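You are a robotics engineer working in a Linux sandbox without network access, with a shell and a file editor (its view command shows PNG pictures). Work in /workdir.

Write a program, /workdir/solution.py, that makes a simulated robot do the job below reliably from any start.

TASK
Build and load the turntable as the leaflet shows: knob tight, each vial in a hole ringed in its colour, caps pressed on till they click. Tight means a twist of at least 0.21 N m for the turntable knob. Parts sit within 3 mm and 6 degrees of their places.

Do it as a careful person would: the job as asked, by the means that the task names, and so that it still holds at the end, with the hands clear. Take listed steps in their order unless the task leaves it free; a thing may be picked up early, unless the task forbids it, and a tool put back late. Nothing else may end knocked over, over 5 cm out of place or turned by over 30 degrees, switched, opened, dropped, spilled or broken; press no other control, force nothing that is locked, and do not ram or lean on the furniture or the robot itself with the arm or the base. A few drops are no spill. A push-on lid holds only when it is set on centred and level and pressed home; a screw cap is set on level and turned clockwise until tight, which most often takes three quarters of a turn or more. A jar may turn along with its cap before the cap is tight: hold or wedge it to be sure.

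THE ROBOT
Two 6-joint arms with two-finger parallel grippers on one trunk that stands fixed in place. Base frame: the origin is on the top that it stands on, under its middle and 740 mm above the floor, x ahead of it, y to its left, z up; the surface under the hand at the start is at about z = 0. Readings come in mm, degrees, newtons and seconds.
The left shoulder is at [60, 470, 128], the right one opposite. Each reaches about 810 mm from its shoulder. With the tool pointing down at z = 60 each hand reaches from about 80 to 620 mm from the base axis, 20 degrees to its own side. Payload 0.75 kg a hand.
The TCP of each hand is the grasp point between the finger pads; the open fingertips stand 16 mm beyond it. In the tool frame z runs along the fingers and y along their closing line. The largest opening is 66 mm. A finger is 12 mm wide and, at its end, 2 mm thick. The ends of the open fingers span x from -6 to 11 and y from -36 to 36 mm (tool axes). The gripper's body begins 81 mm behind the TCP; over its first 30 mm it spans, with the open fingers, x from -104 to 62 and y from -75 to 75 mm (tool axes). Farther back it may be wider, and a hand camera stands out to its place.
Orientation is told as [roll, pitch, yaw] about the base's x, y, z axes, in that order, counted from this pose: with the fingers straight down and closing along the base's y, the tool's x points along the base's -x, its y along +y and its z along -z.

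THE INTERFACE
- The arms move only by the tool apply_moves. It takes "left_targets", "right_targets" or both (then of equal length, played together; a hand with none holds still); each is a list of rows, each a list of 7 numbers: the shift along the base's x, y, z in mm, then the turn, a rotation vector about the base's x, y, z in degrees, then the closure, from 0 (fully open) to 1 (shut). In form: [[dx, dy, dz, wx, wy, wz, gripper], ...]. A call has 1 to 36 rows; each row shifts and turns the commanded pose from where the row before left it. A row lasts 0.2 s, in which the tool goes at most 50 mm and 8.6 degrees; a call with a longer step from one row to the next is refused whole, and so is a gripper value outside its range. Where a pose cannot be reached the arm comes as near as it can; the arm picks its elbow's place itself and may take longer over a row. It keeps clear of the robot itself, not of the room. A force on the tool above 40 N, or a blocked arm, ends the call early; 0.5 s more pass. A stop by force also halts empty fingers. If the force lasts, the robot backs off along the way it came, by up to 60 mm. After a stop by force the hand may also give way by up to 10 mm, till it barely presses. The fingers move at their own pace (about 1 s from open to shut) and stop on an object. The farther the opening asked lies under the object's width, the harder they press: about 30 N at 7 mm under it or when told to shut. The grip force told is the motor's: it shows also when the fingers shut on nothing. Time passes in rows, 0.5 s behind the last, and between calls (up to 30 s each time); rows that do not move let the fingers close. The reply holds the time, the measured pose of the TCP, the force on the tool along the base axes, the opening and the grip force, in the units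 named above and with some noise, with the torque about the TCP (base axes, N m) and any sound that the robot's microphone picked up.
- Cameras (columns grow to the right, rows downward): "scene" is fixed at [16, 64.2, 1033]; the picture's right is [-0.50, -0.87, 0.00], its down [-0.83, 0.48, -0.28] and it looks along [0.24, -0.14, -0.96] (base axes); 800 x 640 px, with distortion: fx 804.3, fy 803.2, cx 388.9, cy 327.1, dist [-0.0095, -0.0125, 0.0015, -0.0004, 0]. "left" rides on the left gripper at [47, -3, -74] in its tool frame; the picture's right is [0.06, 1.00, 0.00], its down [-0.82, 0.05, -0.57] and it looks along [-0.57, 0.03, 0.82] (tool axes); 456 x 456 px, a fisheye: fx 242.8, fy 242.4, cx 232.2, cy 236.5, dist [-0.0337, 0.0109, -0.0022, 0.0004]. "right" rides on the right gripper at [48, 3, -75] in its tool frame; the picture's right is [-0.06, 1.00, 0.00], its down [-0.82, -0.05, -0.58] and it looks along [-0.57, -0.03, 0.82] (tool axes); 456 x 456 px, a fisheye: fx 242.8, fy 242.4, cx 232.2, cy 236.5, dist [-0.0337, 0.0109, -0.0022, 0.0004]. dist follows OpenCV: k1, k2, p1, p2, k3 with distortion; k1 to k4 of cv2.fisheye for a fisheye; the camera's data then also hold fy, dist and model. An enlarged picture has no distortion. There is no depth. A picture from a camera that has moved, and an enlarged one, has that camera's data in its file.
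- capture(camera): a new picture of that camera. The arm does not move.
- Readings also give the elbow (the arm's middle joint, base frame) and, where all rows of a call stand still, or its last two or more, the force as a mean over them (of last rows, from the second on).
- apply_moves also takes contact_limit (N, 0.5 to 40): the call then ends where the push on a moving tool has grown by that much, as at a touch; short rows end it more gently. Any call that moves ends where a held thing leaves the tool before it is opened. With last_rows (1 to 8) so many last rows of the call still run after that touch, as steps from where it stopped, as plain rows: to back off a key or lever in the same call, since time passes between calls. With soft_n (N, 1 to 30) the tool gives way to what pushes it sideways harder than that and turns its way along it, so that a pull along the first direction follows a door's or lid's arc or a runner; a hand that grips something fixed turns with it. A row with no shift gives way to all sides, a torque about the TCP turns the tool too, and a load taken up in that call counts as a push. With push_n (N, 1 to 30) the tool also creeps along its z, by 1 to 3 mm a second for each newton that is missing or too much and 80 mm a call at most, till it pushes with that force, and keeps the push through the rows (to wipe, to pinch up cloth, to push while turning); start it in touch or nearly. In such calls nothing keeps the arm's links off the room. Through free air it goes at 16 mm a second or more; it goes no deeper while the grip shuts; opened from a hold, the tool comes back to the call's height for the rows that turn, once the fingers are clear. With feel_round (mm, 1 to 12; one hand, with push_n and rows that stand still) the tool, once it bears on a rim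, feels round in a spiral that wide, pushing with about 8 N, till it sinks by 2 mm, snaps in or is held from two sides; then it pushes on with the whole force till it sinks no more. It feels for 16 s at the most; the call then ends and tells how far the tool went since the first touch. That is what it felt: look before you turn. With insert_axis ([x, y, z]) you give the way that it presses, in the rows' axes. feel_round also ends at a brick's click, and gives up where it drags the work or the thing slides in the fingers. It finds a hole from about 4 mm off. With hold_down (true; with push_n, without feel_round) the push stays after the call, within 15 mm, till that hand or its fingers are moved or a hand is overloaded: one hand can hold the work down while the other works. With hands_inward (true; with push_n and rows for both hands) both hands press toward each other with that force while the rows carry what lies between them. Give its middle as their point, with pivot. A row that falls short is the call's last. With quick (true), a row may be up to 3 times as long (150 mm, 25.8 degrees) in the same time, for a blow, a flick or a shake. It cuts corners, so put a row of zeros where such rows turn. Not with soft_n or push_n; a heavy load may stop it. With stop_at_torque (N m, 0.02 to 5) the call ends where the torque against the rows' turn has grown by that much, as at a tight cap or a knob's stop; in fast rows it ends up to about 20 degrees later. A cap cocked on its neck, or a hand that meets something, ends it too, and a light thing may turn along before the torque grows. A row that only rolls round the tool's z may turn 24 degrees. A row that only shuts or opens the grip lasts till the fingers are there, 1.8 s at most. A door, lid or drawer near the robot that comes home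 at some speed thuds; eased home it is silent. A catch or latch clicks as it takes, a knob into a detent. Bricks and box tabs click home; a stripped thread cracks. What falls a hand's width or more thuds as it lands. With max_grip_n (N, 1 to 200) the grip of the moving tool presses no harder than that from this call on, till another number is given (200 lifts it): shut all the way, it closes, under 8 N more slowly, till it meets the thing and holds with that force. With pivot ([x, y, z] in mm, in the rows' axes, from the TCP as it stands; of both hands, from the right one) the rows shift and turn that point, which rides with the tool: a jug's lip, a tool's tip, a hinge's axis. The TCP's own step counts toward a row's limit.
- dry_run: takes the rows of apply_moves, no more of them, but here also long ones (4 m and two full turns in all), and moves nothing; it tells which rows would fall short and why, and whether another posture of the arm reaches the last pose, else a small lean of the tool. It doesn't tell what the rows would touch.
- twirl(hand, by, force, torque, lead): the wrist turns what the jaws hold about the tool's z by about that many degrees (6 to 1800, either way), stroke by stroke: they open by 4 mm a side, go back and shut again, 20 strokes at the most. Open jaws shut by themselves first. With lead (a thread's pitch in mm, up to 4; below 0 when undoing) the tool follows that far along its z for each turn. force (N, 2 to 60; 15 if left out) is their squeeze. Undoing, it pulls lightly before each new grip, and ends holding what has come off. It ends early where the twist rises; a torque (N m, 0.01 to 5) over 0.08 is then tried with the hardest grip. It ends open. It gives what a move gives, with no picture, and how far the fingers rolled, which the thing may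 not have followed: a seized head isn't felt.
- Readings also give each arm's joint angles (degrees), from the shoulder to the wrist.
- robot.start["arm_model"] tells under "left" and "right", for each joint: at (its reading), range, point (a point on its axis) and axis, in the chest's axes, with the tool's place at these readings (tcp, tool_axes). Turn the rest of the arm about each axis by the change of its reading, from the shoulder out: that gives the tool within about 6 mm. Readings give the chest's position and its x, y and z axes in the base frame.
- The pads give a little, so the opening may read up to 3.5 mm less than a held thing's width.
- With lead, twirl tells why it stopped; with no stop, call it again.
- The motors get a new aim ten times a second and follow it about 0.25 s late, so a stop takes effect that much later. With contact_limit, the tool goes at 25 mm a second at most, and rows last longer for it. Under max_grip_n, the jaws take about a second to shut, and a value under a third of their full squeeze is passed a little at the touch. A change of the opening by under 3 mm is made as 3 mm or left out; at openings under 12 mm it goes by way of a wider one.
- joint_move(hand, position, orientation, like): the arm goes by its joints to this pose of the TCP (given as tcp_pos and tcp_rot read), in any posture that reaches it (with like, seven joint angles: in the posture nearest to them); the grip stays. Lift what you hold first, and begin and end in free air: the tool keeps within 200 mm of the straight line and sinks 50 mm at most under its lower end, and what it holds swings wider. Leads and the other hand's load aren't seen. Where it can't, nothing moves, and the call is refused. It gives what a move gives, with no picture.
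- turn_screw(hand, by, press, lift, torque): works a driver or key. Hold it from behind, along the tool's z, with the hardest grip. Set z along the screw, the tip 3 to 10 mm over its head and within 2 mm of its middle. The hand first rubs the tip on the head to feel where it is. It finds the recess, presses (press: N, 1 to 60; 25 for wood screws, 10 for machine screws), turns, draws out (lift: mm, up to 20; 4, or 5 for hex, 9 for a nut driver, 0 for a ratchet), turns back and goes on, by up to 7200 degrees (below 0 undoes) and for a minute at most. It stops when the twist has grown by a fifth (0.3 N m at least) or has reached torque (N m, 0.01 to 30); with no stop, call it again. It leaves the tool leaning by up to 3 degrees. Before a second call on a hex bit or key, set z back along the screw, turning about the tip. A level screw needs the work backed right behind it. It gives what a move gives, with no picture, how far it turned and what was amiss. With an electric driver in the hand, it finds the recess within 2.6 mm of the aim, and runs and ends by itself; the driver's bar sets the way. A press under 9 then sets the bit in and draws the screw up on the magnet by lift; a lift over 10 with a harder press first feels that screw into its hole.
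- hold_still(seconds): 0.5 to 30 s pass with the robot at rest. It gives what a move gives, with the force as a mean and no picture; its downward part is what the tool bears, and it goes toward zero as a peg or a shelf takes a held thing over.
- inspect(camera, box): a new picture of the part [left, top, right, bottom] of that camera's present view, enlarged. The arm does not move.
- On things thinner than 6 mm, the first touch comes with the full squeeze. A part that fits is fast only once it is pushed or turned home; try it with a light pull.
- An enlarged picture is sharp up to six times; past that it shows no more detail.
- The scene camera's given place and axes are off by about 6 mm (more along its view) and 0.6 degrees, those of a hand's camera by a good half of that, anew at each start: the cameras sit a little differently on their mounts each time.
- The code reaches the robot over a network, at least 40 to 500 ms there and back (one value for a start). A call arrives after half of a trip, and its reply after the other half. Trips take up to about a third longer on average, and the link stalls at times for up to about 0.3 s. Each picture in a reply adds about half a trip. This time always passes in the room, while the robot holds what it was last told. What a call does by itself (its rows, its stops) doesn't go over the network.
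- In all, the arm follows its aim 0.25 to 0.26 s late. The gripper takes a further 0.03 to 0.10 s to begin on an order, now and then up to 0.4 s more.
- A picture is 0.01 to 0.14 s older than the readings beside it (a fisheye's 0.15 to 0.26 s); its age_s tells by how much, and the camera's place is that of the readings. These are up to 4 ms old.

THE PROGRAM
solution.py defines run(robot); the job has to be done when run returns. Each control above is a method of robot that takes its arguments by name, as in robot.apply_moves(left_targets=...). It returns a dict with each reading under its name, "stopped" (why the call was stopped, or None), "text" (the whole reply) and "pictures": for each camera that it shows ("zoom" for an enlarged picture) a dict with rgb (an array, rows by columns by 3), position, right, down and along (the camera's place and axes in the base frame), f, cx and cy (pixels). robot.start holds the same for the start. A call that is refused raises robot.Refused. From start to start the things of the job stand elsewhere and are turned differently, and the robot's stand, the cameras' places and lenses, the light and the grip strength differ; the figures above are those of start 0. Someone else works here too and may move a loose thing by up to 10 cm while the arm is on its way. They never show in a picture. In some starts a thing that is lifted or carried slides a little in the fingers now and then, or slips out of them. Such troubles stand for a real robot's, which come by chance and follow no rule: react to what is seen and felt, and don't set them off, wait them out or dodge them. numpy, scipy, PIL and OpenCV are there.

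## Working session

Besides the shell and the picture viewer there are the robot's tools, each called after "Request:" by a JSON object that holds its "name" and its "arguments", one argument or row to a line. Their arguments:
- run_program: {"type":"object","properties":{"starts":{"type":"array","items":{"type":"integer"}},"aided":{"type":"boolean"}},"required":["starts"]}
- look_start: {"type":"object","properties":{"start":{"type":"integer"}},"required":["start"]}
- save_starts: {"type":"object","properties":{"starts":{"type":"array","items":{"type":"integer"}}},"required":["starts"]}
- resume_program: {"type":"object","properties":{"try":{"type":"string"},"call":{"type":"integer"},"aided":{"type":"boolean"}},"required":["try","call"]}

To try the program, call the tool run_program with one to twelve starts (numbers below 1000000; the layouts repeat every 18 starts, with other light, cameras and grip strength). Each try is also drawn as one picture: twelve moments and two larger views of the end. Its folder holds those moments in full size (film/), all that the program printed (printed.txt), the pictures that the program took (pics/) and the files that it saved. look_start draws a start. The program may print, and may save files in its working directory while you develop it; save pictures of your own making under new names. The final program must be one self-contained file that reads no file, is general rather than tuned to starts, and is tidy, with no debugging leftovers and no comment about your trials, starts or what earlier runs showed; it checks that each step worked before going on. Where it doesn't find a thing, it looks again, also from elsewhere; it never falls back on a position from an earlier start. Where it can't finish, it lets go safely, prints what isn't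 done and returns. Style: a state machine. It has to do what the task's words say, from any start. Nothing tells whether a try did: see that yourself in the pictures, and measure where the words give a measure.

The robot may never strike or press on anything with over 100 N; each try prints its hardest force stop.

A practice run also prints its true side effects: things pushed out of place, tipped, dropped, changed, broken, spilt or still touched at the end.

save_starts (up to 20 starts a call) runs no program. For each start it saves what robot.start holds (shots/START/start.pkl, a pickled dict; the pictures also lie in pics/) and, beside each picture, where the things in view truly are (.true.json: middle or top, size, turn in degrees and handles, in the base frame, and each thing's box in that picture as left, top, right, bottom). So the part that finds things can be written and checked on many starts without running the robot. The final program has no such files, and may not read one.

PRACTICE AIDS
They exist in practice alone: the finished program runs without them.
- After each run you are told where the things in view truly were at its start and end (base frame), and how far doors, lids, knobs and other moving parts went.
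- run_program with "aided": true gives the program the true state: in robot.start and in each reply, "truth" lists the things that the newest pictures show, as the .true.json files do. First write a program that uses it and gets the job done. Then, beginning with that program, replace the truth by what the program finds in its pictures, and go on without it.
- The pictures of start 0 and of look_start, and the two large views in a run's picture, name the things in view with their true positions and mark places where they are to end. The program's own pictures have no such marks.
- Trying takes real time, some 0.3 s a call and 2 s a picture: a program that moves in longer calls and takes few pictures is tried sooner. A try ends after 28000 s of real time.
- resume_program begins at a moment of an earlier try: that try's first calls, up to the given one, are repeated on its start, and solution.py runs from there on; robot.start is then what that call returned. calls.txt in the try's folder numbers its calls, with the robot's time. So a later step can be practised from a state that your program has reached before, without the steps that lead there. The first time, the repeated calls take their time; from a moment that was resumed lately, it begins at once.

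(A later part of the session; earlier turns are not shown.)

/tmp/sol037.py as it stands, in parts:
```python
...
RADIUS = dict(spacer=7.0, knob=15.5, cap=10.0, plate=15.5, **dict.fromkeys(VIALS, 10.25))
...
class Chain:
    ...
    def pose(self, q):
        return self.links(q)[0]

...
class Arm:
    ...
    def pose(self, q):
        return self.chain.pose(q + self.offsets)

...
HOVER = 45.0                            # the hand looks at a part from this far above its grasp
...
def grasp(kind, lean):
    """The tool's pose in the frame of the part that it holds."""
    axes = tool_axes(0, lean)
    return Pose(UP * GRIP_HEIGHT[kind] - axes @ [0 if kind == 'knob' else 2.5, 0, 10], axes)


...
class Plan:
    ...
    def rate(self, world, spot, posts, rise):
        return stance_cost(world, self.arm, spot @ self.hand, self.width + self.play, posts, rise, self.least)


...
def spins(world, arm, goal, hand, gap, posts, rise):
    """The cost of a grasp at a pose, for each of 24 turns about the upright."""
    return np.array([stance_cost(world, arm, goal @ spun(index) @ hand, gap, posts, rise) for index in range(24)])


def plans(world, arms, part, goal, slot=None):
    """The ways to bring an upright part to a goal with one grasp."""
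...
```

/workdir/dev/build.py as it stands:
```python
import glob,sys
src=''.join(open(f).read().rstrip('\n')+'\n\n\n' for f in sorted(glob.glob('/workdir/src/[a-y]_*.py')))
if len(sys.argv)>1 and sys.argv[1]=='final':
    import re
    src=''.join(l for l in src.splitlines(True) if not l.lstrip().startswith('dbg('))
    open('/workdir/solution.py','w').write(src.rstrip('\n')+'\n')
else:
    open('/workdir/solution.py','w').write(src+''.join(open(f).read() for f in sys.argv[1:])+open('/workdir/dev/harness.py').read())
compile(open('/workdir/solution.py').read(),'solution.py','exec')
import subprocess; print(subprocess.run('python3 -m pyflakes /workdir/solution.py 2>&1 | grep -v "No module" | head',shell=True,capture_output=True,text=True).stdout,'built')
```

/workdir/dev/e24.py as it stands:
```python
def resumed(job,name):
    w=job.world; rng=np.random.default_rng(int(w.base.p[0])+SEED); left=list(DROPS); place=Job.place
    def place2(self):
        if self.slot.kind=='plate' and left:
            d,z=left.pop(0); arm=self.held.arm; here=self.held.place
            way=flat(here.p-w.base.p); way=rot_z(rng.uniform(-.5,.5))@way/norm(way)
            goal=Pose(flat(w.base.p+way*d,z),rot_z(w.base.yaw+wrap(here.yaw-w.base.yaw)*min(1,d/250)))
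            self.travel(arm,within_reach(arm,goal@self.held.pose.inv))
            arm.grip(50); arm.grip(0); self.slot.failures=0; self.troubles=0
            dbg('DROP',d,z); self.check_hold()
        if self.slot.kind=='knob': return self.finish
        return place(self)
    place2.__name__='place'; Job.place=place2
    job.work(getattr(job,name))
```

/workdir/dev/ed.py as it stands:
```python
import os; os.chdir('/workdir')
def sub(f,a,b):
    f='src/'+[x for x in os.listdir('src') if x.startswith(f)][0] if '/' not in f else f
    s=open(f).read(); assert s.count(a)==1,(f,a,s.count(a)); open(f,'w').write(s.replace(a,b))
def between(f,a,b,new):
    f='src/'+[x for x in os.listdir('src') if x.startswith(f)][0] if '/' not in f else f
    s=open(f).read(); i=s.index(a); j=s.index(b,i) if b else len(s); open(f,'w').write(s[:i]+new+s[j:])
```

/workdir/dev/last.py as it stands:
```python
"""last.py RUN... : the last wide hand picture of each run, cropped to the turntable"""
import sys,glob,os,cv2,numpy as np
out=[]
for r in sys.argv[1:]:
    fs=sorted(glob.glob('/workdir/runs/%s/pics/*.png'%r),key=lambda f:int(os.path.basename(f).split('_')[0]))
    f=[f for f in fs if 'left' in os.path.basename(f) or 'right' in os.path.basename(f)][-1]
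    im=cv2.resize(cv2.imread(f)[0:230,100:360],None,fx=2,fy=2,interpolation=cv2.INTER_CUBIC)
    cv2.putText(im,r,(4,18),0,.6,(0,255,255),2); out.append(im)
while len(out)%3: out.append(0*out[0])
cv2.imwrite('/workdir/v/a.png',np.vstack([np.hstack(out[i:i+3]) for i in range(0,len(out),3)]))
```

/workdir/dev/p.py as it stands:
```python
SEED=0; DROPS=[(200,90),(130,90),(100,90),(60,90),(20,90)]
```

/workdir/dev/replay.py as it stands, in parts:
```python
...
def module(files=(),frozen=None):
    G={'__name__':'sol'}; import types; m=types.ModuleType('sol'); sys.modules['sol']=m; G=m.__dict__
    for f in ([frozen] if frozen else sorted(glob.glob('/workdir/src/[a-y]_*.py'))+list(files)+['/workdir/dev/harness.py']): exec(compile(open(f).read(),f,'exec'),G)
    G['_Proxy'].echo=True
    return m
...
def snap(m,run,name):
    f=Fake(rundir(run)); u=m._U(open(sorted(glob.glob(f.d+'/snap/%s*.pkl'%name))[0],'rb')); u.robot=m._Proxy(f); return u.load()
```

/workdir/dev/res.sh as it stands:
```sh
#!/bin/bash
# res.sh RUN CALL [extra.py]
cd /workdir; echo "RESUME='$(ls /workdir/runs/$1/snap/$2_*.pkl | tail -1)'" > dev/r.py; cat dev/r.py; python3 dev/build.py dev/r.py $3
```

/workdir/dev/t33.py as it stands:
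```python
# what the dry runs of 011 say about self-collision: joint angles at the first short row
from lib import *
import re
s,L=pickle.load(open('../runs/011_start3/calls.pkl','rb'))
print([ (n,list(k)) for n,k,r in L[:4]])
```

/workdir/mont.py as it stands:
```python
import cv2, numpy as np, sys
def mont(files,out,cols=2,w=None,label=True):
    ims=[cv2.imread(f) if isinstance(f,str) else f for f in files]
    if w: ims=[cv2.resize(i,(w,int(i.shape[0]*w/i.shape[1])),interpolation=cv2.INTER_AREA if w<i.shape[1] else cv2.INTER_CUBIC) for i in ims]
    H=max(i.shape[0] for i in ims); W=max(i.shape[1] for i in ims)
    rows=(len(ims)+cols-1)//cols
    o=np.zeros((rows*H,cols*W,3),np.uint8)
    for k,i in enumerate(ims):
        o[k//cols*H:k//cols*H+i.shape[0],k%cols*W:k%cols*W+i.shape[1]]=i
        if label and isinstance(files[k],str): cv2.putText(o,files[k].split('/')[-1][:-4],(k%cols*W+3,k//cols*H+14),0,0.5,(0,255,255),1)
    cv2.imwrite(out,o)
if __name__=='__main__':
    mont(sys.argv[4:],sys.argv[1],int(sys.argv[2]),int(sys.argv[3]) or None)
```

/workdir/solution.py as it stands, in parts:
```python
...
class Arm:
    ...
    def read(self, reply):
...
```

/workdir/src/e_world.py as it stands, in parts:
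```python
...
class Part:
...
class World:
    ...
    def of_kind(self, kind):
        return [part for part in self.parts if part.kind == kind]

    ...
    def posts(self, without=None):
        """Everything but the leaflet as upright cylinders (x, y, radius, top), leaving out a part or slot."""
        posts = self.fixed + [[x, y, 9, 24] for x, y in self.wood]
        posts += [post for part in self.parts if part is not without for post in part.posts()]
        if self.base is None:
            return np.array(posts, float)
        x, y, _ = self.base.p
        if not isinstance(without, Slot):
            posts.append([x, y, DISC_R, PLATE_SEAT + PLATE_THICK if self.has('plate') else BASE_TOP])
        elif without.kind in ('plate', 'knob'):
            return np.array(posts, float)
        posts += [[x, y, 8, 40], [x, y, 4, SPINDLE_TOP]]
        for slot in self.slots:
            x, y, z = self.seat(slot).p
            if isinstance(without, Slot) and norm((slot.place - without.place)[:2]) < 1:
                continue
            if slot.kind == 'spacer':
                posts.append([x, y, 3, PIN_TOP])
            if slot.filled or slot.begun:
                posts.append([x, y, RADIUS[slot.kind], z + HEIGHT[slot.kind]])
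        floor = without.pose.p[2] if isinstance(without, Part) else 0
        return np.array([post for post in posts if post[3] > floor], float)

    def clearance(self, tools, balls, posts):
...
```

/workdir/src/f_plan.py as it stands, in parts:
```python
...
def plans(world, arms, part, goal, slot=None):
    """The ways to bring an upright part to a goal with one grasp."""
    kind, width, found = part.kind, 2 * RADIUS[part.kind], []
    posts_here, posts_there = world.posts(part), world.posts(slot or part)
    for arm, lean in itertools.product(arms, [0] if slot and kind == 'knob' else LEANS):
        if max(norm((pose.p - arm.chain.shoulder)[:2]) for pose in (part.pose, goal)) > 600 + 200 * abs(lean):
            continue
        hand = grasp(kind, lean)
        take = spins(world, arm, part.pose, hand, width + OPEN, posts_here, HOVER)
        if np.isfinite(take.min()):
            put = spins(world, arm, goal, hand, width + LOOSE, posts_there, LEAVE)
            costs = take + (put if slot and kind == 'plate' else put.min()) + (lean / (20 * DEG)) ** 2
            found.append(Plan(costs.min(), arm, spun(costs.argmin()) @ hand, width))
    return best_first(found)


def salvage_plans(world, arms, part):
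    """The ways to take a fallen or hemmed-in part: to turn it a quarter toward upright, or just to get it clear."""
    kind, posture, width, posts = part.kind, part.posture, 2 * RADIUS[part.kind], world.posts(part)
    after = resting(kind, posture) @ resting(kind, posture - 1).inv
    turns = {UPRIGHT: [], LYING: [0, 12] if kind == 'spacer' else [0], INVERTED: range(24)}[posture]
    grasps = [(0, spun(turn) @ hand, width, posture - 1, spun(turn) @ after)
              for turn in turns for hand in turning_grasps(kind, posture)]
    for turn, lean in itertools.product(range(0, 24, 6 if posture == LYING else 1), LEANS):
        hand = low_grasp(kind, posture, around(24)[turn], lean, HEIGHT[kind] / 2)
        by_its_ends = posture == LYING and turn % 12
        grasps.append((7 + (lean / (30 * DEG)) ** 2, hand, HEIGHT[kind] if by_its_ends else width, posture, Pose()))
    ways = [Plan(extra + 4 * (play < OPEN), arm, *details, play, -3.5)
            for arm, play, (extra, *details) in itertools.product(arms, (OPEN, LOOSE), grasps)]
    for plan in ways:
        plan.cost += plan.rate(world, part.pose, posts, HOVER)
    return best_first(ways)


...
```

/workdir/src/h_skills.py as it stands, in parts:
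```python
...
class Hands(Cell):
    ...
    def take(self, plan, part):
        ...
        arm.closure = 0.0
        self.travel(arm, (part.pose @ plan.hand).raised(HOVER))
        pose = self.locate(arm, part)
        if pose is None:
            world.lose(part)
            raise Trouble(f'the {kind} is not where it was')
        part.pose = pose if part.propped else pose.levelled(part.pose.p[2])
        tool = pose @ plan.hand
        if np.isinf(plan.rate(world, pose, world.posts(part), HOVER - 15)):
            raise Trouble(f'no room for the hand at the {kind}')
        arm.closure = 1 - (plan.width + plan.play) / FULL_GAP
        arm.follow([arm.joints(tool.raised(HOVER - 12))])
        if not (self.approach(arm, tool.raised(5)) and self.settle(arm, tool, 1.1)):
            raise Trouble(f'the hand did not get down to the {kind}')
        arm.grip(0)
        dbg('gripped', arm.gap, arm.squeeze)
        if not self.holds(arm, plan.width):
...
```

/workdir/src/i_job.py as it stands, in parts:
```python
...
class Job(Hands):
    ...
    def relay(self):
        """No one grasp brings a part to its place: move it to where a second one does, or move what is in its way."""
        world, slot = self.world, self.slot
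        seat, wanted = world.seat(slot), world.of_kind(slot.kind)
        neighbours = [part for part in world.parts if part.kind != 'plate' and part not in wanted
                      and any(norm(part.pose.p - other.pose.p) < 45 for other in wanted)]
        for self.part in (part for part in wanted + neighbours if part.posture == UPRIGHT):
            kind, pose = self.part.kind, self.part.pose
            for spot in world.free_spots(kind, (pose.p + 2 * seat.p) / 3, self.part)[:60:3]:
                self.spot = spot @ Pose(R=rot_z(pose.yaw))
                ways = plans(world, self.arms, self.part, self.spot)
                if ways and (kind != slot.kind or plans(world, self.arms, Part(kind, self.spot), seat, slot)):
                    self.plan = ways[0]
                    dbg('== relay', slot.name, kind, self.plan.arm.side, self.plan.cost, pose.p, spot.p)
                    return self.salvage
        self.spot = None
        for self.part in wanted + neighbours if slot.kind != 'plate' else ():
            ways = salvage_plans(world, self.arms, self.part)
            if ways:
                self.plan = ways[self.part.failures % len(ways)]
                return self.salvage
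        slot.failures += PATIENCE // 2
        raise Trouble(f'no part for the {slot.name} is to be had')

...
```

View /workdir/runs/038_start43/film.png

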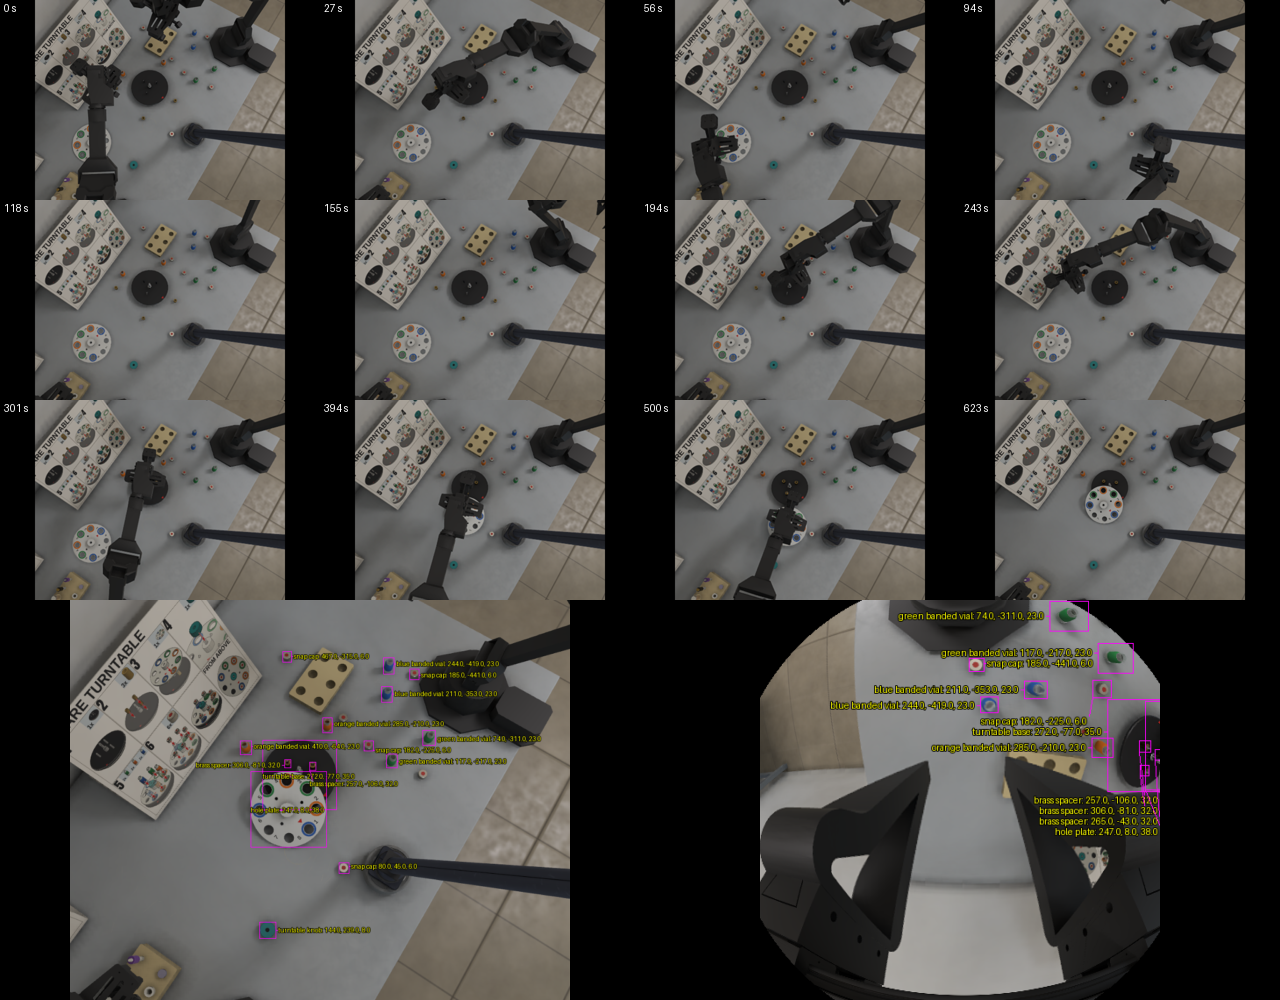

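```bash
cd /workdir/dev; cat > /tmp/e.py <<'E'
from ed import *
sub('e_world','''        floor = without.pose.p[2] if isinstance(without, Part) else 0
        return np.array([post for post in posts if post[3] > floor], float)
''','''        return np.array(posts, float)

    def posts_round(self, part):
        """The posts that may be in the way of a hand that takes a part: not those that it rests on."""
        posts = self.posts(part)
        return posts[posts[:, 3] > part.pose.p[2]]
''')
sub('f_plan',"posts_here, posts_there = world.posts(part), world.posts(slot or part)","posts_here, posts_there = world.posts_round(part), world.posts(slot or part)")
sub('f_plan',"2 * RADIUS[part.kind], world.posts(part)","2 * RADIUS[part.kind], world.posts_round(part)")
sub('h_skills',"plan.rate(world, pose, world.posts(part), HOVER - 15)","plan.rate(world, pose, world.posts_round(part), HOVER - 15)")
E
PYTHONPATH=. python3 /tmp/e.py; grep -n "\.posts(" ../src/*.py | cut -c1-170; cat > /tmp/t.py <<'E'
import replay as R, numpy as np, time
m=R.module()
job=R.snap(m,'038_start43','258_relay')
t=time.time()
try: print(job.relay(), job.plan.cost, job.plan.arm.side, job.spot.p)
except m.Trouble as e: print(e)
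print(time.time()-t)
w=job.world; part=w.of_kind('plate')[0]
for arm in job.arms:
  for lean in m.LEANS:
    c=m.spins(w,arm,part.pose,m.grasp('plate',lean),31+16,w.posts_round(part),45)
    print(arm.side,round(lean/m.DEG),np.isfinite(c).sum(),c.min().round(1))
E
PYTHONPATH=. python3 /tmp/t.py
```

```text
../src/e_world.py:163:        posts = self.posts(without)
../src/e_world.py:174:        posts += [post for part in self.parts if part is not without for post in part.posts()]
../src/e_world.py:195:        posts = self.posts(part)
../src/f_plan.py:78:    posts_here, posts_there = world.posts_round(part), world.posts(slot or part)
../src/f_plan.py:111:    found, posts, width = [], world.posts(slot), 2 * RADIUS[slot.kind]
../src/f_plan.py:131:    start, posts = arm.tool, world.posts()
../src/f_plan.py:155:    posts, options = world.posts(), []
../src/h_skills.py:204:        world, held, posts = self.world, self.held, self.world.posts(slot)Traceback (most recent call last):
  File "/tmp/t.py", line 1, in <module>
    import replay as R, numpy as np, time
  File "/workdir/dev/replay.py", line 2, in <module>
    import glob,pickle,sys,os,cv2,numpy as np
ModuleNotFoundError: No module named 'cv2'
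```

```bash
cd /workdir/dev; cp /tmp/t.py t33.py; python3 t33.py
```

```text
no part for the hole plate is to be had
20.81125497817993
left 0 23 0.0
left 10 23 0.0
left 19 21 0.7
left 27 21 1.7
left 34 21 1.9
left 40 22 2.0
left -10 23 0.0
left -19 22 0.0
right 0 6 1.2
right 10 12 0.0
right 19 12 0.0
right 27 12 0.0
right 34 12 0.0
right 40 12 0.0
right -10 11 0.7
right -19 11 0.8
```

```bash
cd /workdir/dev; cat > /tmp/e.py <<'E'
from ed import *
sub('i_job','''                if ways and (kind != slot.kind or plans(world, self.arms, Part(kind, self.spot), seat, slot)):
''','''                only_clearing = kind != slot.kind or self.part.propped
                if ways and (only_clearing or plans(world, self.arms, Part(kind, self.spot), seat, slot)):
''')
E
PYTHONPATH=. python3 /tmp/e.py; python3 t33.py | head -2; echo "SEED=1; DROPS=[(60,90),(35,90),(10,90),(80,110),(0,75)]" > p.py
cd ..; dev/res.sh 037_start43 157 "dev/p.py dev/e24.py"
```

```text
[0] == relay hole plate plate left 0.02 [246.7   8.3  29.3] [180.0  80.0   0.0]
<bound method Job.salvage of <sol.Job object at 0x7f72b2de0ec0>> 0.01672509943793033 left [180.0  80.0   0.0]
RESUME='/workdir/runs/037_start43/snap/157_fetch.pkl'
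 built
```

Request:
{"name": "resume_program", "arguments": {
  "try": "037_start43",
  "call": 157
}}

```text
start 43: the program ran to its end; ended at 816 s after 217 calls; force stops 0; side effects: none; picture: runs/039_start43/film.png
truly, at the start (base frame, mm): turntable base middle [272.0, -77.0, 35.0], turned -97.0 degrees; brass spacer middle [145.0, -89.0, 8.0], turned -69.0 degrees; brass spacer middle [400.0, 5.0, 8.0], turned 17.0 degrees; brass spacer middle [220.0, 54.0, 8.0], turned -113.0 degrees; hole plate middle [346.0, 261.0, 9.0], turned -3.0 degrees; blue banded vial middle [244.0, -419.0, 23.0], turned 33.0 degrees; orange banded vial middle [410.0, -64.0, 23.0], turned 107.0 degrees; green banded vial middle [117.0, -217.0, 23.0], turned -95.0 degrees; orange banded vial middle [285.0, -210.0, 23.0], turned -83.0 degrees; green banded vial middle [74.0, -311.0, 23.0], turned 132.0 degrees; blue banded vial middle [211.0, -353.0, 23.0], turned 166.0 degrees; turntable knob middle [144.0, 239.0, 8.0], turned 87.0 degrees; snap cap middle [80.0, 45.0, 6.0], turned -168.0 degrees; snap cap middle [182.0, -225.0, 6.0], turned 121.0 degrees; snap cap middle [185.0, -441.0, 6.0], turned -65.0 degrees; snap cap middle [467.0, -315.0, 6.0], turned -29.0 degrees
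truly, at the end (base frame, mm): turntable base middle [272.0, -77.0, 35.0], turned -97.0 degrees; hole plate middle [273.0, -76.0, 49.0], turned -97.0 degrees; blue banded vial middle [244.0, -419.0, 23.0], turned 33.0 degrees; orange banded vial middle [410.0, -64.0, 23.0], turned 107.0 degrees; green banded vial middle [117.0, -217.0, 23.0], turned -95.0 degrees; orange banded vial middle [285.0, -210.0, 23.0], turned -83.0 degrees; green banded vial middle [74.0, -311.0, 23.0], turned 132.0 degrees; blue banded vial middle [211.0, -353.0, 23.0], turned 166.0 degrees; turntable knob middle [233.0, 58.0, 8.0], turned 86.0 degrees; snap cap middle [80.0, 45.0, 6.0], turned -168.0 degrees; snap cap middle [182.0, -225.0, 6.0], turned 121.0 degrees; snap cap middle [185.0, -441.0, 6.0], turned -65.0 degrees; snap cap middle [467.0, -315.0, 6.0], turned -29.0 degrees; snap cap middle [266.0, -251.0, 6.0], turned 53.0 degrees; snap cap middle [43.0, -232.0, 6.0], turned -44.0 degrees; gas inlet tube middle [321.0, 420.0, 54.0], turned -90.0 degrees
place: the plate slipped out of the fingers
place: the plate slipped out of the fingers
place: the plate slipped out of the fingers
place: the plate slipped out of the fingers
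place: the plate slipped out of the fingers
Not done: knob, vial in hole 1, vial in hole 2, vial in hole 3, vial in hole 4, vial in hole 5, vial in hole 6, cap in hole 1, cap in hole 2, cap in hole 3, cap in hole 4, cap in hole 5, cap in hole 6
calls 217 real 188
```

```bash
cd /workdir; grep -E "DROP|lost plate [0-9]+ \(|==|stood|touch|bear|under|TROUBLE" runs/039_start43/dbg.txt | grep -v slipped| sed 's/np.float64//g' | cut -c1-120
```

```text
[169] DROP 60 90
[174] lost plate 0 (array([291.8,  12.9,  21.4]), (14.76694674634485), (0.9087591240875912), 274)
[174] == relay hole plate plate left 1.63 [291.8  12.9  21.4] [280.0 105.0   0.0]
[190] stood [-0.7 -1.1  1.3] 0.27
[192] == hole plate left 10.0 0.29 [279.3 103.9   0.0]
[204] DROP 35 90
[209] lost plate 15 (array([280.9, -13.2,  31.4]), (20.26079783301911), (0.8832116788321168), 274)
[209] == relay hole plate plate left 0.25 [280.9 -13.2  31.4] [280.0 105.0   0.0]
[221] stood [0.5 0.6 1.3] 0.27
[223] == hole plate left 10.0 0.28 [280.5 105.6   0.0]
[237] DROP 10 90
[242] lost plate 0 (array([269.5,  23.4,  19.6]), (13.6250022131671), (0.9437229437229437), 231)
[242] == relay hole plate plate left 0.14 [269.5  23.4  19.6] [280.0 105.0   0.0]
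[255] stood [ 0.2 -2.9  1.2] 0.41
[257] == hole plate left 10.0 0.29 [280.2 102.1   0.0]
[270] DROP 80 110
[274] lost plate 0 (array([258.9,  22.0,  19.3]), (13.987439526491215), (0.8394160583941606), 274)
[274] == relay hole plate plate left 0.06 [258.9  22.0  19.3] [280.0 105.0   0.0]
[286] stood [-0.5 -0.4  1.4] 0.12
[288] == hole plate left 10.0 0.28 [279.5 104.6   0.0]
[300] DROP 0 75
[305] lost plate 15 (array([267.9, -77.2,  67.0]), (32.060614586242934), (0.9416058394160584), 274)
[305] == relay hole plate plate right 0.13 [267.9 -77.2  67.0] [180.0  80.0   0.0]
[316] stood [ 2.4 -0.1 -1.0] 0.25
[318] == hole plate right 0.0 0.05 [182.4  79.9   0.0]
[330] under 8 8 3 76
[339] bear 7 [-1.1 -0.0  0.2]  [-2.0 -5.4 11.7] 
[341] == relay knob knob left 0.01 [144.4 239.9  -0.0] [230.0  55.0   0.0]
[356] stood [ 0.8 -0.4  2.2] 0.39
[358] == knob right 0.0 0.0 [230.8  54.6   0.0]
```

```bash
cd /workdir; python3 dev/build.py; python3 -c "import ast;ast.parse(open('solution.py').read())"; grep -c RESUME solution.py; cp solution.py /tmp/sol040.py
```

```text
 built
2
```

Request:
{"name": "run_program", "arguments": {
  "starts": [44,45,46,47,48,49,50,51,52,53]
}}

```text
start 44: the program ran to its end; ended at 1159 s after 641 calls; force stops 0; side effects: none; picture: runs/040_start44/film.png
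truly, at the start (base frame, mm): turntable base middle [350.0, -49.0, 35.0], turned -91.0 degrees; brass spacer middle [301.0, -243.0, 8.0], turned -44.0 degrees; brass spacer middle [388.0, 61.0, 8.0], turned -51.0 degrees; brass spacer middle [411.0, 104.0, 8.0], turned -122.0 degrees; hole plate middle [289.0, 265.0, 9.0], turned -14.0 degrees; blue banded vial middle [487.0, -60.0, 23.0], turned -156.0 degrees; orange banded vial middle [62.0, -310.0, 23.0], turned -57.0 degrees; green banded vial middle [482.0, -203.0, 23.0], turned -92.0 degrees; orange banded vial middle [48.0, -243.0, 23.0], turned 77.0 degrees; green banded vial middle [207.0, -272.0, 23.0], turned -82.0 degrees; blue banded vial middle [215.0, 77.0, 23.0], turned -56.0 degrees; turntable knob middle [130.0, 91.0, 8.0], turned 80.0 degrees; snap cap middle [285.0, -178.0, 6.0], turned -51.0 degrees; snap cap middle [303.0, -423.0, 6.0], turned -87.0 degrees; snap cap middle [112.0, -86.0, 6.0], turned 58.0 degrees; snap cap middle [463.0, 84.0, 6.0], turned -137.0 degrees
truly, at the end (base frame, mm): turntable base middle [350.0, -49.0, 35.0], turned -91.0 degrees; brass spacer middle [339.0, -16.0, 32.0], turned 15.0 degrees; hole plate middle [350.0, -49.0, 49.0], turned -90.0 degrees; blue banded vial middle [395.0, -5.0, 47.0], turned -109.0 degrees; orange banded vial middle [306.0, -92.0, 47.0], turned -118.0 degrees; green banded vial middle [350.0, -111.0, 47.0], turned -33.0 degrees; orange banded vial middle [395.0, -94.0, 47.0], turned 28.0 degrees; green banded vial middle [412.0, -49.0, 47.0], turned -111.0 degrees; blue banded vial middle [289.0, -49.0, 47.0], turned -78.0 degrees; turntable knob middle [350.0, -49.0, 66.0], turned 34.0 degrees; snap cap middle [289.0,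 -49.0, 67.0], turned -50.0 degrees; snap cap middle [412.0, -49.0, 67.0], turned -45.0 degrees; snap cap middle [306.0, -92.0, 68.0], turned 29.0 degrees; snap cap middle [395.0, -94.0, 67.0], turned -153.0 degrees; snap cap middle [395.0, -5.0, 67.0], turned 31.0 degrees; snap cap middle [350.0, -111.0, 68.0], turned 143.0 degrees
The turntable is built and loaded.
calls 641 real 712

start 45: the program ran to its end; ended at 1129 s after 643 calls; force stops 0; side effects: none; picture: runs/040_start45/film.png
truly, at the start (base frame, mm): turntable base middle [310.0, -17.0, 35.0], turned 104.0 degrees; brass spacer middle [115.0, 60.0, 8.0], turned -151.0 degrees; brass spacer middle [121.0, 112.0, 8.0], turned 144.0 degrees; brass spacer middle [118.0, -52.0, 8.0], turned -78.0 degrees; hole plate middle [359.0, 244.0, 9.0], turned 88.0 degrees; blue banded vial middle [475.0, 53.0, 23.0], turned -123.0 degrees; orange banded vial middle [446.0, 107.0, 23.0], turned 168.0 degrees; green banded vial middle [378.0, -424.0, 23.0], turned -108.0 degrees; orange banded vial middle [150.0, -160.0, 23.0], turned 129.0 degrees; green banded vial middle [156.0, -116.0, 23.0], turned 141.0 degrees; blue banded vial middle [311.0, -201.0, 23.0], turned -4.0 degrees; turntable knob middle [232.0, 135.0, 8.0], turned -147.0 degrees; snap cap middle [261.0, -374.0, 6.0], turned -57.0 degrees; snap cap middle [556.0, -245.0, 6.0], turned -51.0 degrees; snap cap middle [318.0, -251.0, 6.0], turned 137.0 degrees; snap cap middle [156.0, -247.0, 6.0], turned -27.0 degrees
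truly, at the end (base frame, mm): turntable base middle [310.0, -17.0, 35.0], turned 104.0 degrees; brass spacer middle [277.0, -25.0, 32.0], turned 108.0 degrees; hole plate middle [310.0, -18.0, 49.0], turned 103.0 degrees; blue banded vial middle [370.0, -4.0, 47.0], turned -136.0 degrees; orange banded vial middle [342.0, 35.0, 47.0], turned 141.0 degrees; green banded vial middle [250.0, -31.0, 47.0], turned -101.0 degrees; orange banded vial middle [257.0, 15.0, 47.0], turned 126.0 degrees; green banded vial middle [295.0, 42.0, 47.0], turned 157.0 degrees; blue banded vial middle [278.0, -70.0, 47.0], turned -6.0 degrees; turntable knob middle [310.0, -17.0, 66.0], turned -169.0 degrees; snap cap middle [278.0, -70.0, 67.0], turned -29.0 degrees; snap cap middle [250.0, -31.0, 67.0], turned 4.0 degrees; snap cap middle [370.0, -4.0, 67.0], turned 164.0 degrees; snap cap middle [342.0, 35.0, 67.0], turned -29.0 degrees; snap cap middle [257.0, 15.0, 68.0], turned -68.0 degrees; snap cap middle [296.0, 42.0, 68.0], turned -30.0 degrees
fetch: the cap is not where it was
The turntable is built and loaded.
calls 643 real 707

start 46: the program ran to its end; ended at 1141 s after 615 calls; force stops 0; side effects: none; picture: runs/040_start46/film.png
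truly, at the start (base frame, mm): turntable base middle [350.0, -136.0, 35.0], turned -98.0 degrees; brass spacer middle [217.0, 118.0, 8.0], turned 108.0 degrees; brass spacer middle [83.0, 27.0, 8.0], turned 3.0 degrees; brass spacer middle [271.0, 87.0, 8.0], turned -177.0 degrees; hole plate middle [405.0, 126.0, 9.0], turned -98.0 degrees; blue banded vial middle [578.0, -331.0, 23.0], turned 143.0 degrees; orange banded vial middle [156.0, -157.0, 23.0], turned 77.0 degrees; green banded vial middle [307.0, -400.0, 23.0], turned 154.0 degrees; orange banded vial middle [301.0, -476.0, 23.0], turned -63.0 degrees; green banded vial middle [322.0, -295.0, 23.0], turned -120.0 degrees; blue banded vial middle [491.0, -39.0, 23.0], turned -51.0 degrees; turntable knob middle [246.0, 33.0, 8.0], turned -140.0 degrees; snap cap middle [255.0, -318.0, 6.0], turned -80.0 degrees; snap cap middle [516.0, -403.0, 6.0], turned 93.0 degrees; snap cap middle [206.0, -269.0, 6.0], turned -141.0 degrees; snap cap middle [251.0, -432.0, 6.0], turned -144.0 degrees
truly, at the end (base frame, mm): turntable base middle [350.0, -136.0, 35.0], turned -98.0 degrees; brass spacer middle [384.0, -141.0, 32.0], turned 20.0 degrees; brass spacer middle [343.0, -103.0, 32.0], turned -1.0 degrees; brass spacer middle [334.0, -166.0, 32.0], turned 166.0 degrees; hole plate middle [350.0, -136.0, 49.0], turned -98.0 degrees; blue banded vial middle [399.0, -100.0, 47.0], turned -91.0 degrees; orange banded vial middle [301.0, -174.0, 47.0], turned 71.0 degrees; green banded vial middle [411.0, -145.0, 47.0], turned 160.0 degrees; orange banded vial middle [387.0, -186.0, 47.0], turned -27.0 degrees; green banded vial middle [341.0, -199.0, 47.0], turned -83.0 degrees; blue banded vial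 middle [288.0, -128.0, 47.0], turned -47.0 degrees; turntable knob middle [350.0, -136.0, 66.0], turned 176.0 degrees; snap cap middle [341.0, -199.0, 67.0], turned -72.0 degrees; snap cap middle [387.0, -186.0, 67.0], turned 114.0 degrees; snap cap middle [301.0, -174.0, 67.0], turned -148.0 degrees; snap cap middle [411.0, -145.0, 68.0], turned -108.0 degrees
The turntable is built and loaded.
calls 615 real 685

start 47: the program ran to its end; ended at 1176 s after 638 calls; force stops 0; side effects: none; picture: runs/040_start47/film.png
truly, at the start (base frame, mm): turntable base middle [274.0, -37.0, 35.0], turned 7.0 degrees; brass spacer middle [95.0, -52.0, 8.0], turned -152.0 degrees; brass spacer middle [416.0, -20.0, 8.0], turned 121.0 degrees; brass spacer middle [96.0, 305.0, 8.0], turned 142.0 degrees; hole plate middle [366.0, 192.0, 9.0], turned -59.0 degrees; blue banded vial middle [416.0, -142.0, 23.0], turned -85.0 degrees; orange banded vial middle [189.0, -335.0, 23.0], turned 62.0 degrees; green banded vial middle [554.0, -229.0, 23.0], turned -1.0 degrees; orange banded vial middle [270.0, -301.0, 23.0], turned 24.0 degrees; green banded vial middle [112.0, -108.0, 23.0], turned -104.0 degrees; blue banded vial middle [330.0, -375.0, 23.0], turned 28.0 degrees; turntable knob middle [123.0, 42.0, 8.0], turned -136.0 degrees; snap cap middle [563.0, -343.0, 6.0], turned 11.0 degrees; snap cap middle [277.0, -227.0, 6.0], turned -44.0 degrees; snap cap middle [457.0, -14.0, 6.0], turned 88.0 degrees; snap cap middle [320.0, -256.0, 6.0], turned -179.0 degrees
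truly, at the end (base frame, mm): turntable base middle [273.0, -39.0, 35.0], turned 8.0 degrees; hole plate middle [273.0, -39.0, 49.0], turned 8.0 degrees; blue banded vial middle [282.0, -100.0, 47.0], turned -62.0 degrees; orange banded vial middle [310.0, 10.0, 47.0], turned 65.0 degrees; green banded vial middle [264.0, 22.0, 47.0], turned 41.0 degrees; orange banded vial middle [322.0, -76.0, 47.0], turned 48.0 degrees; green banded vial middle [334.0, -30.0, 47.0], turned -126.0 degrees; blue banded vial middle [223.0, -3.0, 47.0], turned 66.0 degrees; turntable knob middle [273.0, -39.0, 66.0], turned -175.0 degrees; snap cap middle [223.0, -3.0, 67.0], turned 65.0 degrees; snap cap middle [334.0, -30.0, 67.0], turned -36.0 degrees; snap cap middle [322.0, -76.0, 67.0], turned 95.0 degrees; snap cap middle [310.0, 10.0, 68.0], turned -110.0 degrees; snap cap middle [282.0, -100.0, 67.0], turned -20.0 degrees; snap cap middle [264.0, 22.0, 68.0], turned 19.0 degrees; gas inlet tube middle [371.0, 470.0, 54.0], turned -90.0 degrees
The turntable is built and loaded.
calls 638 real 733

start 48: the program ran to its end; ended at 1393 s after 671 calls; force stops 0; side effects: none; picture: runs/040_start48/film.png
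truly, at the start (base frame, mm): turntable base middle [355.0, 5.0, 35.0], turned 124.0 degrees; brass spacer middle [209.0, 82.0, 8.0], turned -38.0 degrees; brass spacer middle [321.0, -244.0, 8.0], turned -63.0 degrees; brass spacer middle [76.0, 218.0, 8.0], turned 166.0 degrees; hole plate middle [380.0, 230.0, 9.0], turned 172.0 degrees; blue banded vial middle [305.0, -307.0, 23.0], turned 32.0 degrees; orange banded vial middle [307.0, -381.0, 23.0], turned 6.0 degrees; green banded vial middle [260.0, -225.0, 23.0], turned -74.0 degrees; orange banded vial middle [366.0, -436.0, 23.0], turned 30.0 degrees; green banded vial middle [417.0, -358.0, 23.0], turned 62.0 degrees; blue banded vial middle [145.0, -137.0, 23.0], turned 170.0 degrees; turntable knob middle [193.0, 184.0, 8.0], turned 133.0 degrees; snap cap middle [543.0, -294.0, 6.0], turned -149.0 degrees; snap cap middle [428.0, -143.0, 6.0], turned -58.0 degrees; snap cap middle [159.0, -256.0, 6.0], turned -148.0 degrees; snap cap middle [170.0, -25.0, 6.0], turned 99.0 degrees
truly, at the end (base frame, mm): turntable base middle [354.0, 4.0, 35.0], turned 124.0 degrees; brass spacer middle [326.0, -15.0, 32.0], turned -36.0 degrees; hole plate middle [354.0, 4.0, 49.0], turned 125.0 degrees; blue banded vial middle [344.0, -57.0, 47.0], turned 53.0 degrees; orange banded vial middle [364.0, 65.0, 47.0], turned 54.0 degrees; green banded vial middle [318.0, 55.0, 47.0], turned -24.0 degrees; orange banded vial middle [292.0, 14.0, 47.0], turned 96.0 degrees; green banded vial middle [303.0, -32.0, 47.0], turned 22.0 degrees; blue banded vial middle [404.0, 40.0, 47.0], turned 148.0 degrees; turntable knob middle [354.0, 4.0, 66.0], turned 119.0 degrees; snap cap middle [303.0, -32.0, 67.0],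 turned -99.0 degrees; snap cap middle [405.0, 40.0, 68.0], turned 53.0 degrees; snap cap middle [318.0, 55.0, 67.0], turned -142.0 degrees; snap cap middle [364.0, 65.0, 67.0], turned 120.0 degrees; snap cap middle [293.0, 14.0, 68.0], turned -86.0 degrees; snap cap middle [344.0, -57.0, 67.0], turned 126.0 degrees
The turntable is built and loaded.
calls 671 real 774

start 49: the program ran to its end; ended at 1166 s after 653 calls; force stops 0; side effects: none; picture: runs/040_start49/film.png
truly, at the start (base frame, mm): turntable base middle [288.0, -28.0, 35.0], turned -17.0 degrees; brass spacer middle [135.0, -19.0, 8.0], turned 109.0 degrees; brass spacer middle [428.0, -2.0, 8.0], turned -146.0 degrees; brass spacer middle [148.0, -95.0, 8.0], turned -46.0 degrees; hole plate middle [238.0, 296.0, 9.0], turned -118.0 degrees; blue banded vial middle [157.0, -161.0, 23.0], turned -45.0 degrees; orange banded vial middle [194.0, -404.0, 23.0], turned -100.0 degrees; green banded vial middle [443.0, -138.0, 23.0], turned 129.0 degrees; orange banded vial middle [200.0, -360.0, 23.0], turned -140.0 degrees; green banded vial middle [441.0, -216.0, 23.0], turned 76.0 degrees; blue banded vial middle [199.0, -228.0, 23.0], turned -67.0 degrees; turntable knob middle [201.0, 145.0, 8.0], turned -65.0 degrees; snap cap middle [250.0, 106.0, 6.0], turned 98.0 degrees; snap cap middle [404.0, -367.0, 6.0], turned 81.0 degrees; snap cap middle [249.0, -326.0, 6.0], turned -150.0 degrees; snap cap middle [-18.0, -255.0, 6.0], turned -94.0 degrees
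truly, at the end (base frame, mm): turntable base middle [288.0, -29.0, 35.0], turned -17.0 degrees; brass spacer middle [254.0, -30.0, 32.0], turned -108.0 degrees; hole plate middle [289.0, -29.0, 49.0], turned -18.0 degrees; blue banded vial middle [270.0, -89.0, 47.0], turned -77.0 degrees; orange banded vial middle [343.0, -1.0, 47.0], turned -134.0 degrees; green banded vial middle [348.0, -47.0, 47.0], turned 124.0 degrees; orange banded vial middle [317.0, -84.0, 47.0], turned -126.0 degrees; green banded vial middle [307.0, 30.0, 47.0], turned 150.0 degrees; blue banded vial middle [261.0, 26.0, 47.0], turned -42.0 degrees; turntable knob middle [288.0, -29.0, 66.0], turned -86.0 degrees; snap cap middle [270.0, -89.0, 67.0], turned 102.0 degrees; snap cap middle [307.0, 30.0, 67.0], turned -163.0 degrees; snap cap middle [317.0, -84.0, 68.0], turned -122.0 degrees; snap cap middle [261.0, 26.0, 67.0], turned -142.0 degrees; snap cap middle [343.0, -1.0, 67.0], turned 110.0 degrees; snap cap middle [348.0, -47.0, 67.0], turned -12.0 degrees
The turntable is built and loaded.
calls 653 real 725

start 50: the program ran to its end; ended at 540 s after 255 calls; force stops 0; side effects: none; picture: runs/040_start50/film.png
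truly, at the start (base frame, mm): turntable base middle [281.0, 36.0, 35.0], turned -100.0 degrees; brass spacer middle [114.0, 142.0, 8.0], turned 61.0 degrees; brass spacer middle [218.0, 168.0, 8.0], turned -156.0 degrees; brass spacer middle [406.0, 108.0, 8.0], turned 89.0 degrees; hole plate middle [249.0, 293.0, 9.0], turned 98.0 degrees; blue banded vial middle [321.0, -85.0, 23.0], turned -1.0 degrees; orange banded vial middle [261.0, -232.0, 23.0], turned 169.0 degrees; green banded vial middle [209.0, -191.0, 23.0], turned -105.0 degrees; orange banded vial middle [464.0, -319.0, 23.0], turned -80.0 degrees; green banded vial middle [70.0, -211.0, 23.0], turned -169.0 degrees; blue banded vial middle [108.0, -147.0, 23.0], turned -140.0 degrees; turntable knob middle [131.0, 61.0, 8.0], turned 51.0 degrees; snap cap middle [422.0, 156.0, 6.0], turned -94.0 degrees; snap cap middle [262.0, -189.0, 6.0], turned -167.0 degrees; snap cap middle [284.0, -288.0, 6.0], turned 70.0 degrees; snap cap middle [451.0, -265.0, 6.0], turned -20.0 degrees
truly, at the end (base frame, mm): turntable base middle [281.0, 36.0, 35.0], turned -100.0 degrees; brass spacer middle [275.0, 69.0, 32.0], turned 66.0 degrees; brass spacer middle [264.0, 7.0, 32.0], turned 148.0 degrees; brass spacer middle [314.0, 30.0, 32.0], turned 123.0 degrees; hole plate middle [249.0, 293.0, 9.0], turned 98.0 degrees; blue banded vial middle [321.0, -85.0, 23.0], turned -1.0 degrees; orange banded vial middle [261.0, -232.0, 23.0], turned 169.0 degrees; green banded vial middle [209.0, -191.0, 23.0], turned -105.0 degrees; orange banded vial middle [464.0, -319.0, 23.0], turned -80.0 degrees; green banded vial middle [70.0, -211.0, 23.0], turned -169.0 degrees; blue banded vial middle [108.0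, -147.0, 23.0], turned -140.0 degrees; turntable knob middle [131.0, 61.0, 8.0], turned 51.0 degrees; snap cap middle [422.0, 156.0, 6.0], turned -94.0 degrees; snap cap middle [262.0, -189.0, 6.0], turned -167.0 degrees; snap cap middle [284.0, -288.0, 6.0], turned 70.0 degrees; snap cap middle [451.0, -265.0, 6.0], turned -20.0 degrees
relay: no part for the hole plate is to be had
relay: no part for the hole plate is to be had
Not done: hole plate, knob, vial in hole 1, vial in hole 2, vial in hole 3, vial in hole 4, vial in hole 5, vial in hole 6, cap in hole 1, cap in hole 2, cap in hole 3, cap in hole 4, cap in hole 5, cap in hole 6
calls 255 real 323

start 51: the program ran to its end; ended at 1212 s after 630 calls; force stops 0; side effects: none; picture: runs/040_start51/film.png
truly, at the start (base frame, mm): turntable base middle [316.0, -166.0, 35.0], turned 178.0 degrees; brass spacer middle [50.0, -119.0, 8.0], turned 76.0 degrees; brass spacer middle [137.0, 56.0, 8.0], turned -8.0 degrees; brass spacer middle [112.0, 213.0, 8.0], turned -125.0 degrees; hole plate middle [344.0, 53.0, 9.0], turned -21.0 degrees; blue banded vial middle [466.0, -365.0, 23.0], turned 23.0 degrees; orange banded vial middle [445.0, -461.0, 23.0], turned -14.0 degrees; green banded vial middle [93.0, -283.0, 23.0], turned -111.0 degrees; orange banded vial middle [205.0, -408.0, 23.0], turned -104.0 degrees; green banded vial middle [158.0, -50.0, 23.0], turned -24.0 degrees; blue banded vial middle [219.0, -479.0, 23.0], turned 43.0 degrees; turntable knob middle [174.0, -149.0, 8.0], turned -135.0 degrees; snap cap middle [182.0, 42.0, 6.0], turned -95.0 degrees; snap cap middle [129.0, -229.0, 6.0], turned 114.0 degrees; snap cap middle [265.0, -409.0, 6.0],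 turned 3.0 degrees; snap cap middle [515.0, -369.0, 6.0], turned -75.0 degrees
truly, at the end (base frame, mm): turntable base middle [316.0, -168.0, 35.0], turned 176.0 degrees; brass spacer middle [315.0, -202.0, 32.0], turned -11.0 degrees; brass spacer middle [349.0, -158.0, 32.0], turned -53.0 degrees; hole plate middle [317.0, -168.0, 49.0], turned 176.0 degrees; blue banded vial middle [321.0, -106.0, 47.0], turned 64.0 degrees; orange banded vial middle [270.0, -209.0, 47.0], turned 58.0 degrees; green banded vial middle [312.0, -230.0, 47.0], turned -131.0 degrees; orange banded vial middle [276.0, -121.0, 47.0], turned -93.0 degrees; green banded vial middle [255.0, -164.0, 47.0], turned -44.0 degrees; blue banded vial middle [358.0, -215.0, 47.0], turned 85.0 degrees; turntable knob middle [316.0, -168.0, 66.0], turned -174.0 degrees; snap cap middle [321.0, -106.0, 67.0], turned -113.0 degrees; snap cap middle [276.0, -121.0, 67.0], turned 95.0 degrees; snap cap middle [270.0, -209.0, 68.0], turned 43.0 degrees; snap cap middle [312.0, -230.0, 67.0], turned -64.0 degrees; snap cap middle [358.0, -215.0, 67.0], turned 72.0 degrees
The turntable is built and loaded.
calls 630 real 716

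start 52: the program ran to its end; ended at 1389 s after 618 calls; force stops 0; side effects: none; picture: runs/040_start52/film.png
truly, at the start (base frame, mm): turntable base middle [305.0, -109.0, 35.0], turned -90.0 degrees; brass spacer middle [414.0, -154.0, 8.0], turned -26.0 degrees; brass spacer middle [79.0, 109.0, 8.0], turned 109.0 degrees; brass spacer middle [453.0, 37.0, 8.0], turned -113.0 degrees; hole plate middle [357.0, 221.0, 9.0], turned -52.0 degrees; blue banded vial middle [479.0, -455.0, 23.0], turned 178.0 degrees; orange banded vial middle [494.0, -242.0, 23.0], turned -138.0 degrees; green banded vial middle [565.0, -344.0, 23.0], turned -73.0 degrees; orange banded vial middle [180.0, -171.0, 23.0], turned 111.0 degrees; green banded vial middle [316.0, -283.0, 23.0], turned 142.0 degrees; blue banded vial middle [499.0, 15.0, 23.0], turned 22.0 degrees; turntable knob middle [177.0, 76.0, 8.0], turned 141.0 degrees; snap cap middle [406.0, -442.0, 6.0], turned 119.0 degrees; snap cap middle [209.0, -292.0, 6.0], turned -145.0 degrees; snap cap middle [486.0, -71.0, 6.0], turned -122.0 degrees; snap cap middle [100.0, -149.0, 6.0], turned 176.0 degrees
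truly, at the end (base frame, mm): turntable base middle [305.0, -110.0, 35.0], turned -90.0 degrees; hole plate middle [305.0, -110.0, 49.0], turned -89.0 degrees; blue banded vial middle [348.0, -65.0, 47.0], turned -122.0 degrees; orange banded vial middle [350.0, -152.0, 47.0], turned -138.0 degrees; green banded vial middle [367.0, -108.0, 47.0], turned -55.0 degrees; orange banded vial middle [262.0, -155.0, 47.0], turned 133.0 degrees; green banded vial middle [306.0, -172.0, 47.0], turned -173.0 degrees; blue banded vial middle [244.0, -111.0, 47.0], turned -6.0 degrees; turntable knob middle [305.0, -110.0, 66.0], turned 108.0 degrees; snap cap middle [348.0, -65.0, 67.0], turned 179.0 degrees; snap cap middle [262.0, -155.0, 67.0], turned -132.0 degrees; snap cap middle [350.0, -152.0, 67.0], turned -122.0 degrees; snap cap middle [244.0, -110.0, 68.0], turned 163.0 degrees; snap cap middle [306.0, -172.0, 67.0], turned -81.0 degrees; snap cap middle [367.0, -108.0, 67.0], turned 8.0 degrees; electrode holder middle [345.0, 480.0, 17.0], turned -90.0 degrees
The turntable is built and loaded.
calls 618 real 783

start 53: the program ran to its end; ended at 1078 s after 604 calls; force stops 0; side effects: none; picture: runs/040_start53/film.png
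truly, at the start (base frame, mm): turntable base middle [334.0, -139.0, 35.0], turned -80.0 degrees; brass spacer middle [145.0, -58.0, 8.0], turned 158.0 degrees; brass spacer middle [479.0, -48.0, 8.0], turned -24.0 degrees; brass spacer middle [184.0, -4.0, 8.0], turned -116.0 degrees; hole plate middle [305.0, 121.0, 9.0], turned -89.0 degrees; blue banded vial middle [302.0, -531.0, 23.0], turned -178.0 degrees; orange banded vial middle [261.0, -281.0, 23.0], turned -23.0 degrees; green banded vial middle [327.0, -358.0, 23.0], turned 79.0 degrees; orange banded vial middle [188.0, -265.0, 23.0], turned 63.0 degrees; green banded vial middle [189.0, -168.0, 23.0], turned -29.0 degrees; blue banded vial middle [189.0, -457.0, 23.0], turned -135.0 degrees; turntable knob middle [202.0, -80.0, 8.0], turned -143.0 degrees; snap cap middle [577.0, -397.0, 6.0], turned 115.0 degrees; snap cap middle [538.0, -483.0, 6.0], turned 77.0 degrees; snap cap middle [281.0, -405.0, 6.0], turned 81.0 degrees; snap cap middle [463.0, -480.0, 6.0], turned -122.0 degrees
truly, at the end (base frame, mm): turntable base middle [335.0, -140.0, 35.0], turned -81.0 degrees; brass spacer middle [318.0, -111.0, 32.0], turned -104.0 degrees; hole plate middle [335.0, -141.0, 49.0], turned -82.0 degrees; blue banded vial middle [372.0, -92.0, 47.0], turned -126.0 degrees; orange banded vial middle [298.0, -190.0, 47.0], turned -30.0 degrees; green banded vial middle [395.0, -132.0, 47.0], turned 117.0 degrees; orange banded vial middle [385.0, -178.0, 47.0], turned 54.0 degrees; green banded vial middle [344.0, -202.0, 47.0], turned -37.0 degrees; blue banded vial middle [274.0, -149.0, 47.0], turned -82.0 degrees; turntable knob middle [335.0, -140.0, 66.0], turned 175.0 degrees; snap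 cap middle [385.0, -178.0, 67.0], turned 139.0 degrees; snap cap middle [372.0, -92.0, 67.0], turned 130.0 degrees; snap cap middle [299.0, -190.0, 68.0], turned 120.0 degrees; snap cap middle [395.0, -132.0, 67.0], turned -84.0 degrees; snap cap middle [344.0, -202.0, 67.0], turned -86.0 degrees; snap cap middle [274.0, -149.0, 67.0], turned -142.0 degrees
The turntable is built and loaded.
calls 604 real 670
```

```bash
cd /workdir; grep -vE "settle|align|turntable|hold|entry|bear|locate|gripped" runs/040_start50/dbg.txt | sed 's/np.float64//g'| cut -c1-210 | head -50; python3 dev/last.py 040_start46 040_start51
```

```text
[0] state find_discs
[5] state calibrate
[27] cal 19.94 [(6, array([ 0.4, -0.2, -0.0, -1.7,  0.0,  1.8])), (5, array([ 0.5,  0.2, -0.1, -2.6,  0.1,  0.7]))]
[27] state survey
[30] corner (array([-3.0, 16.6, -0.0]), 0.0, 56)
[33] corner (array([-7.0, -7.0, -0.0]), (0.6346153846153846), 52)
[69] found {'spacer': 3, 'plate': 1, 'knob': 1, 'cap': 10, 'blue': 2, 'green': 2, 'orange': 1}
[69] state search
[69] search 0 ['orange'] None
[69] state search
[69] search 1 ['orange'] None
[99] examine orange [578.3 148.8   9.0] 1 0.32 84 [579.0 146.3   0.1] -150.74
[105] state search
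[105] search 2 ['orange'] None
[118] examine orange [621.8 118.2   9.0] 1 0.25 84 [621.1 124.1  -0.0] 70.55
[142] state search
[142] search 3 ['orange'] None
[180] == spacer 1 left 0.0 0.2 [218.0 170.3  -0.0]
[207] == spacer 2 left 0.0 0.17 [406.5 110.2   0.0]
[227] == spacer 3 left 0.0 0.03 [114.7 143.0  -0.0]
[250] state relay
[250] TROUBLE no part for the hole plate is to be had   
[250] state recover
[252] state relay
[252] TROUBLE no part for the hole plate is to be had   
[252] state recover
[254] state review
[254] state finish
```

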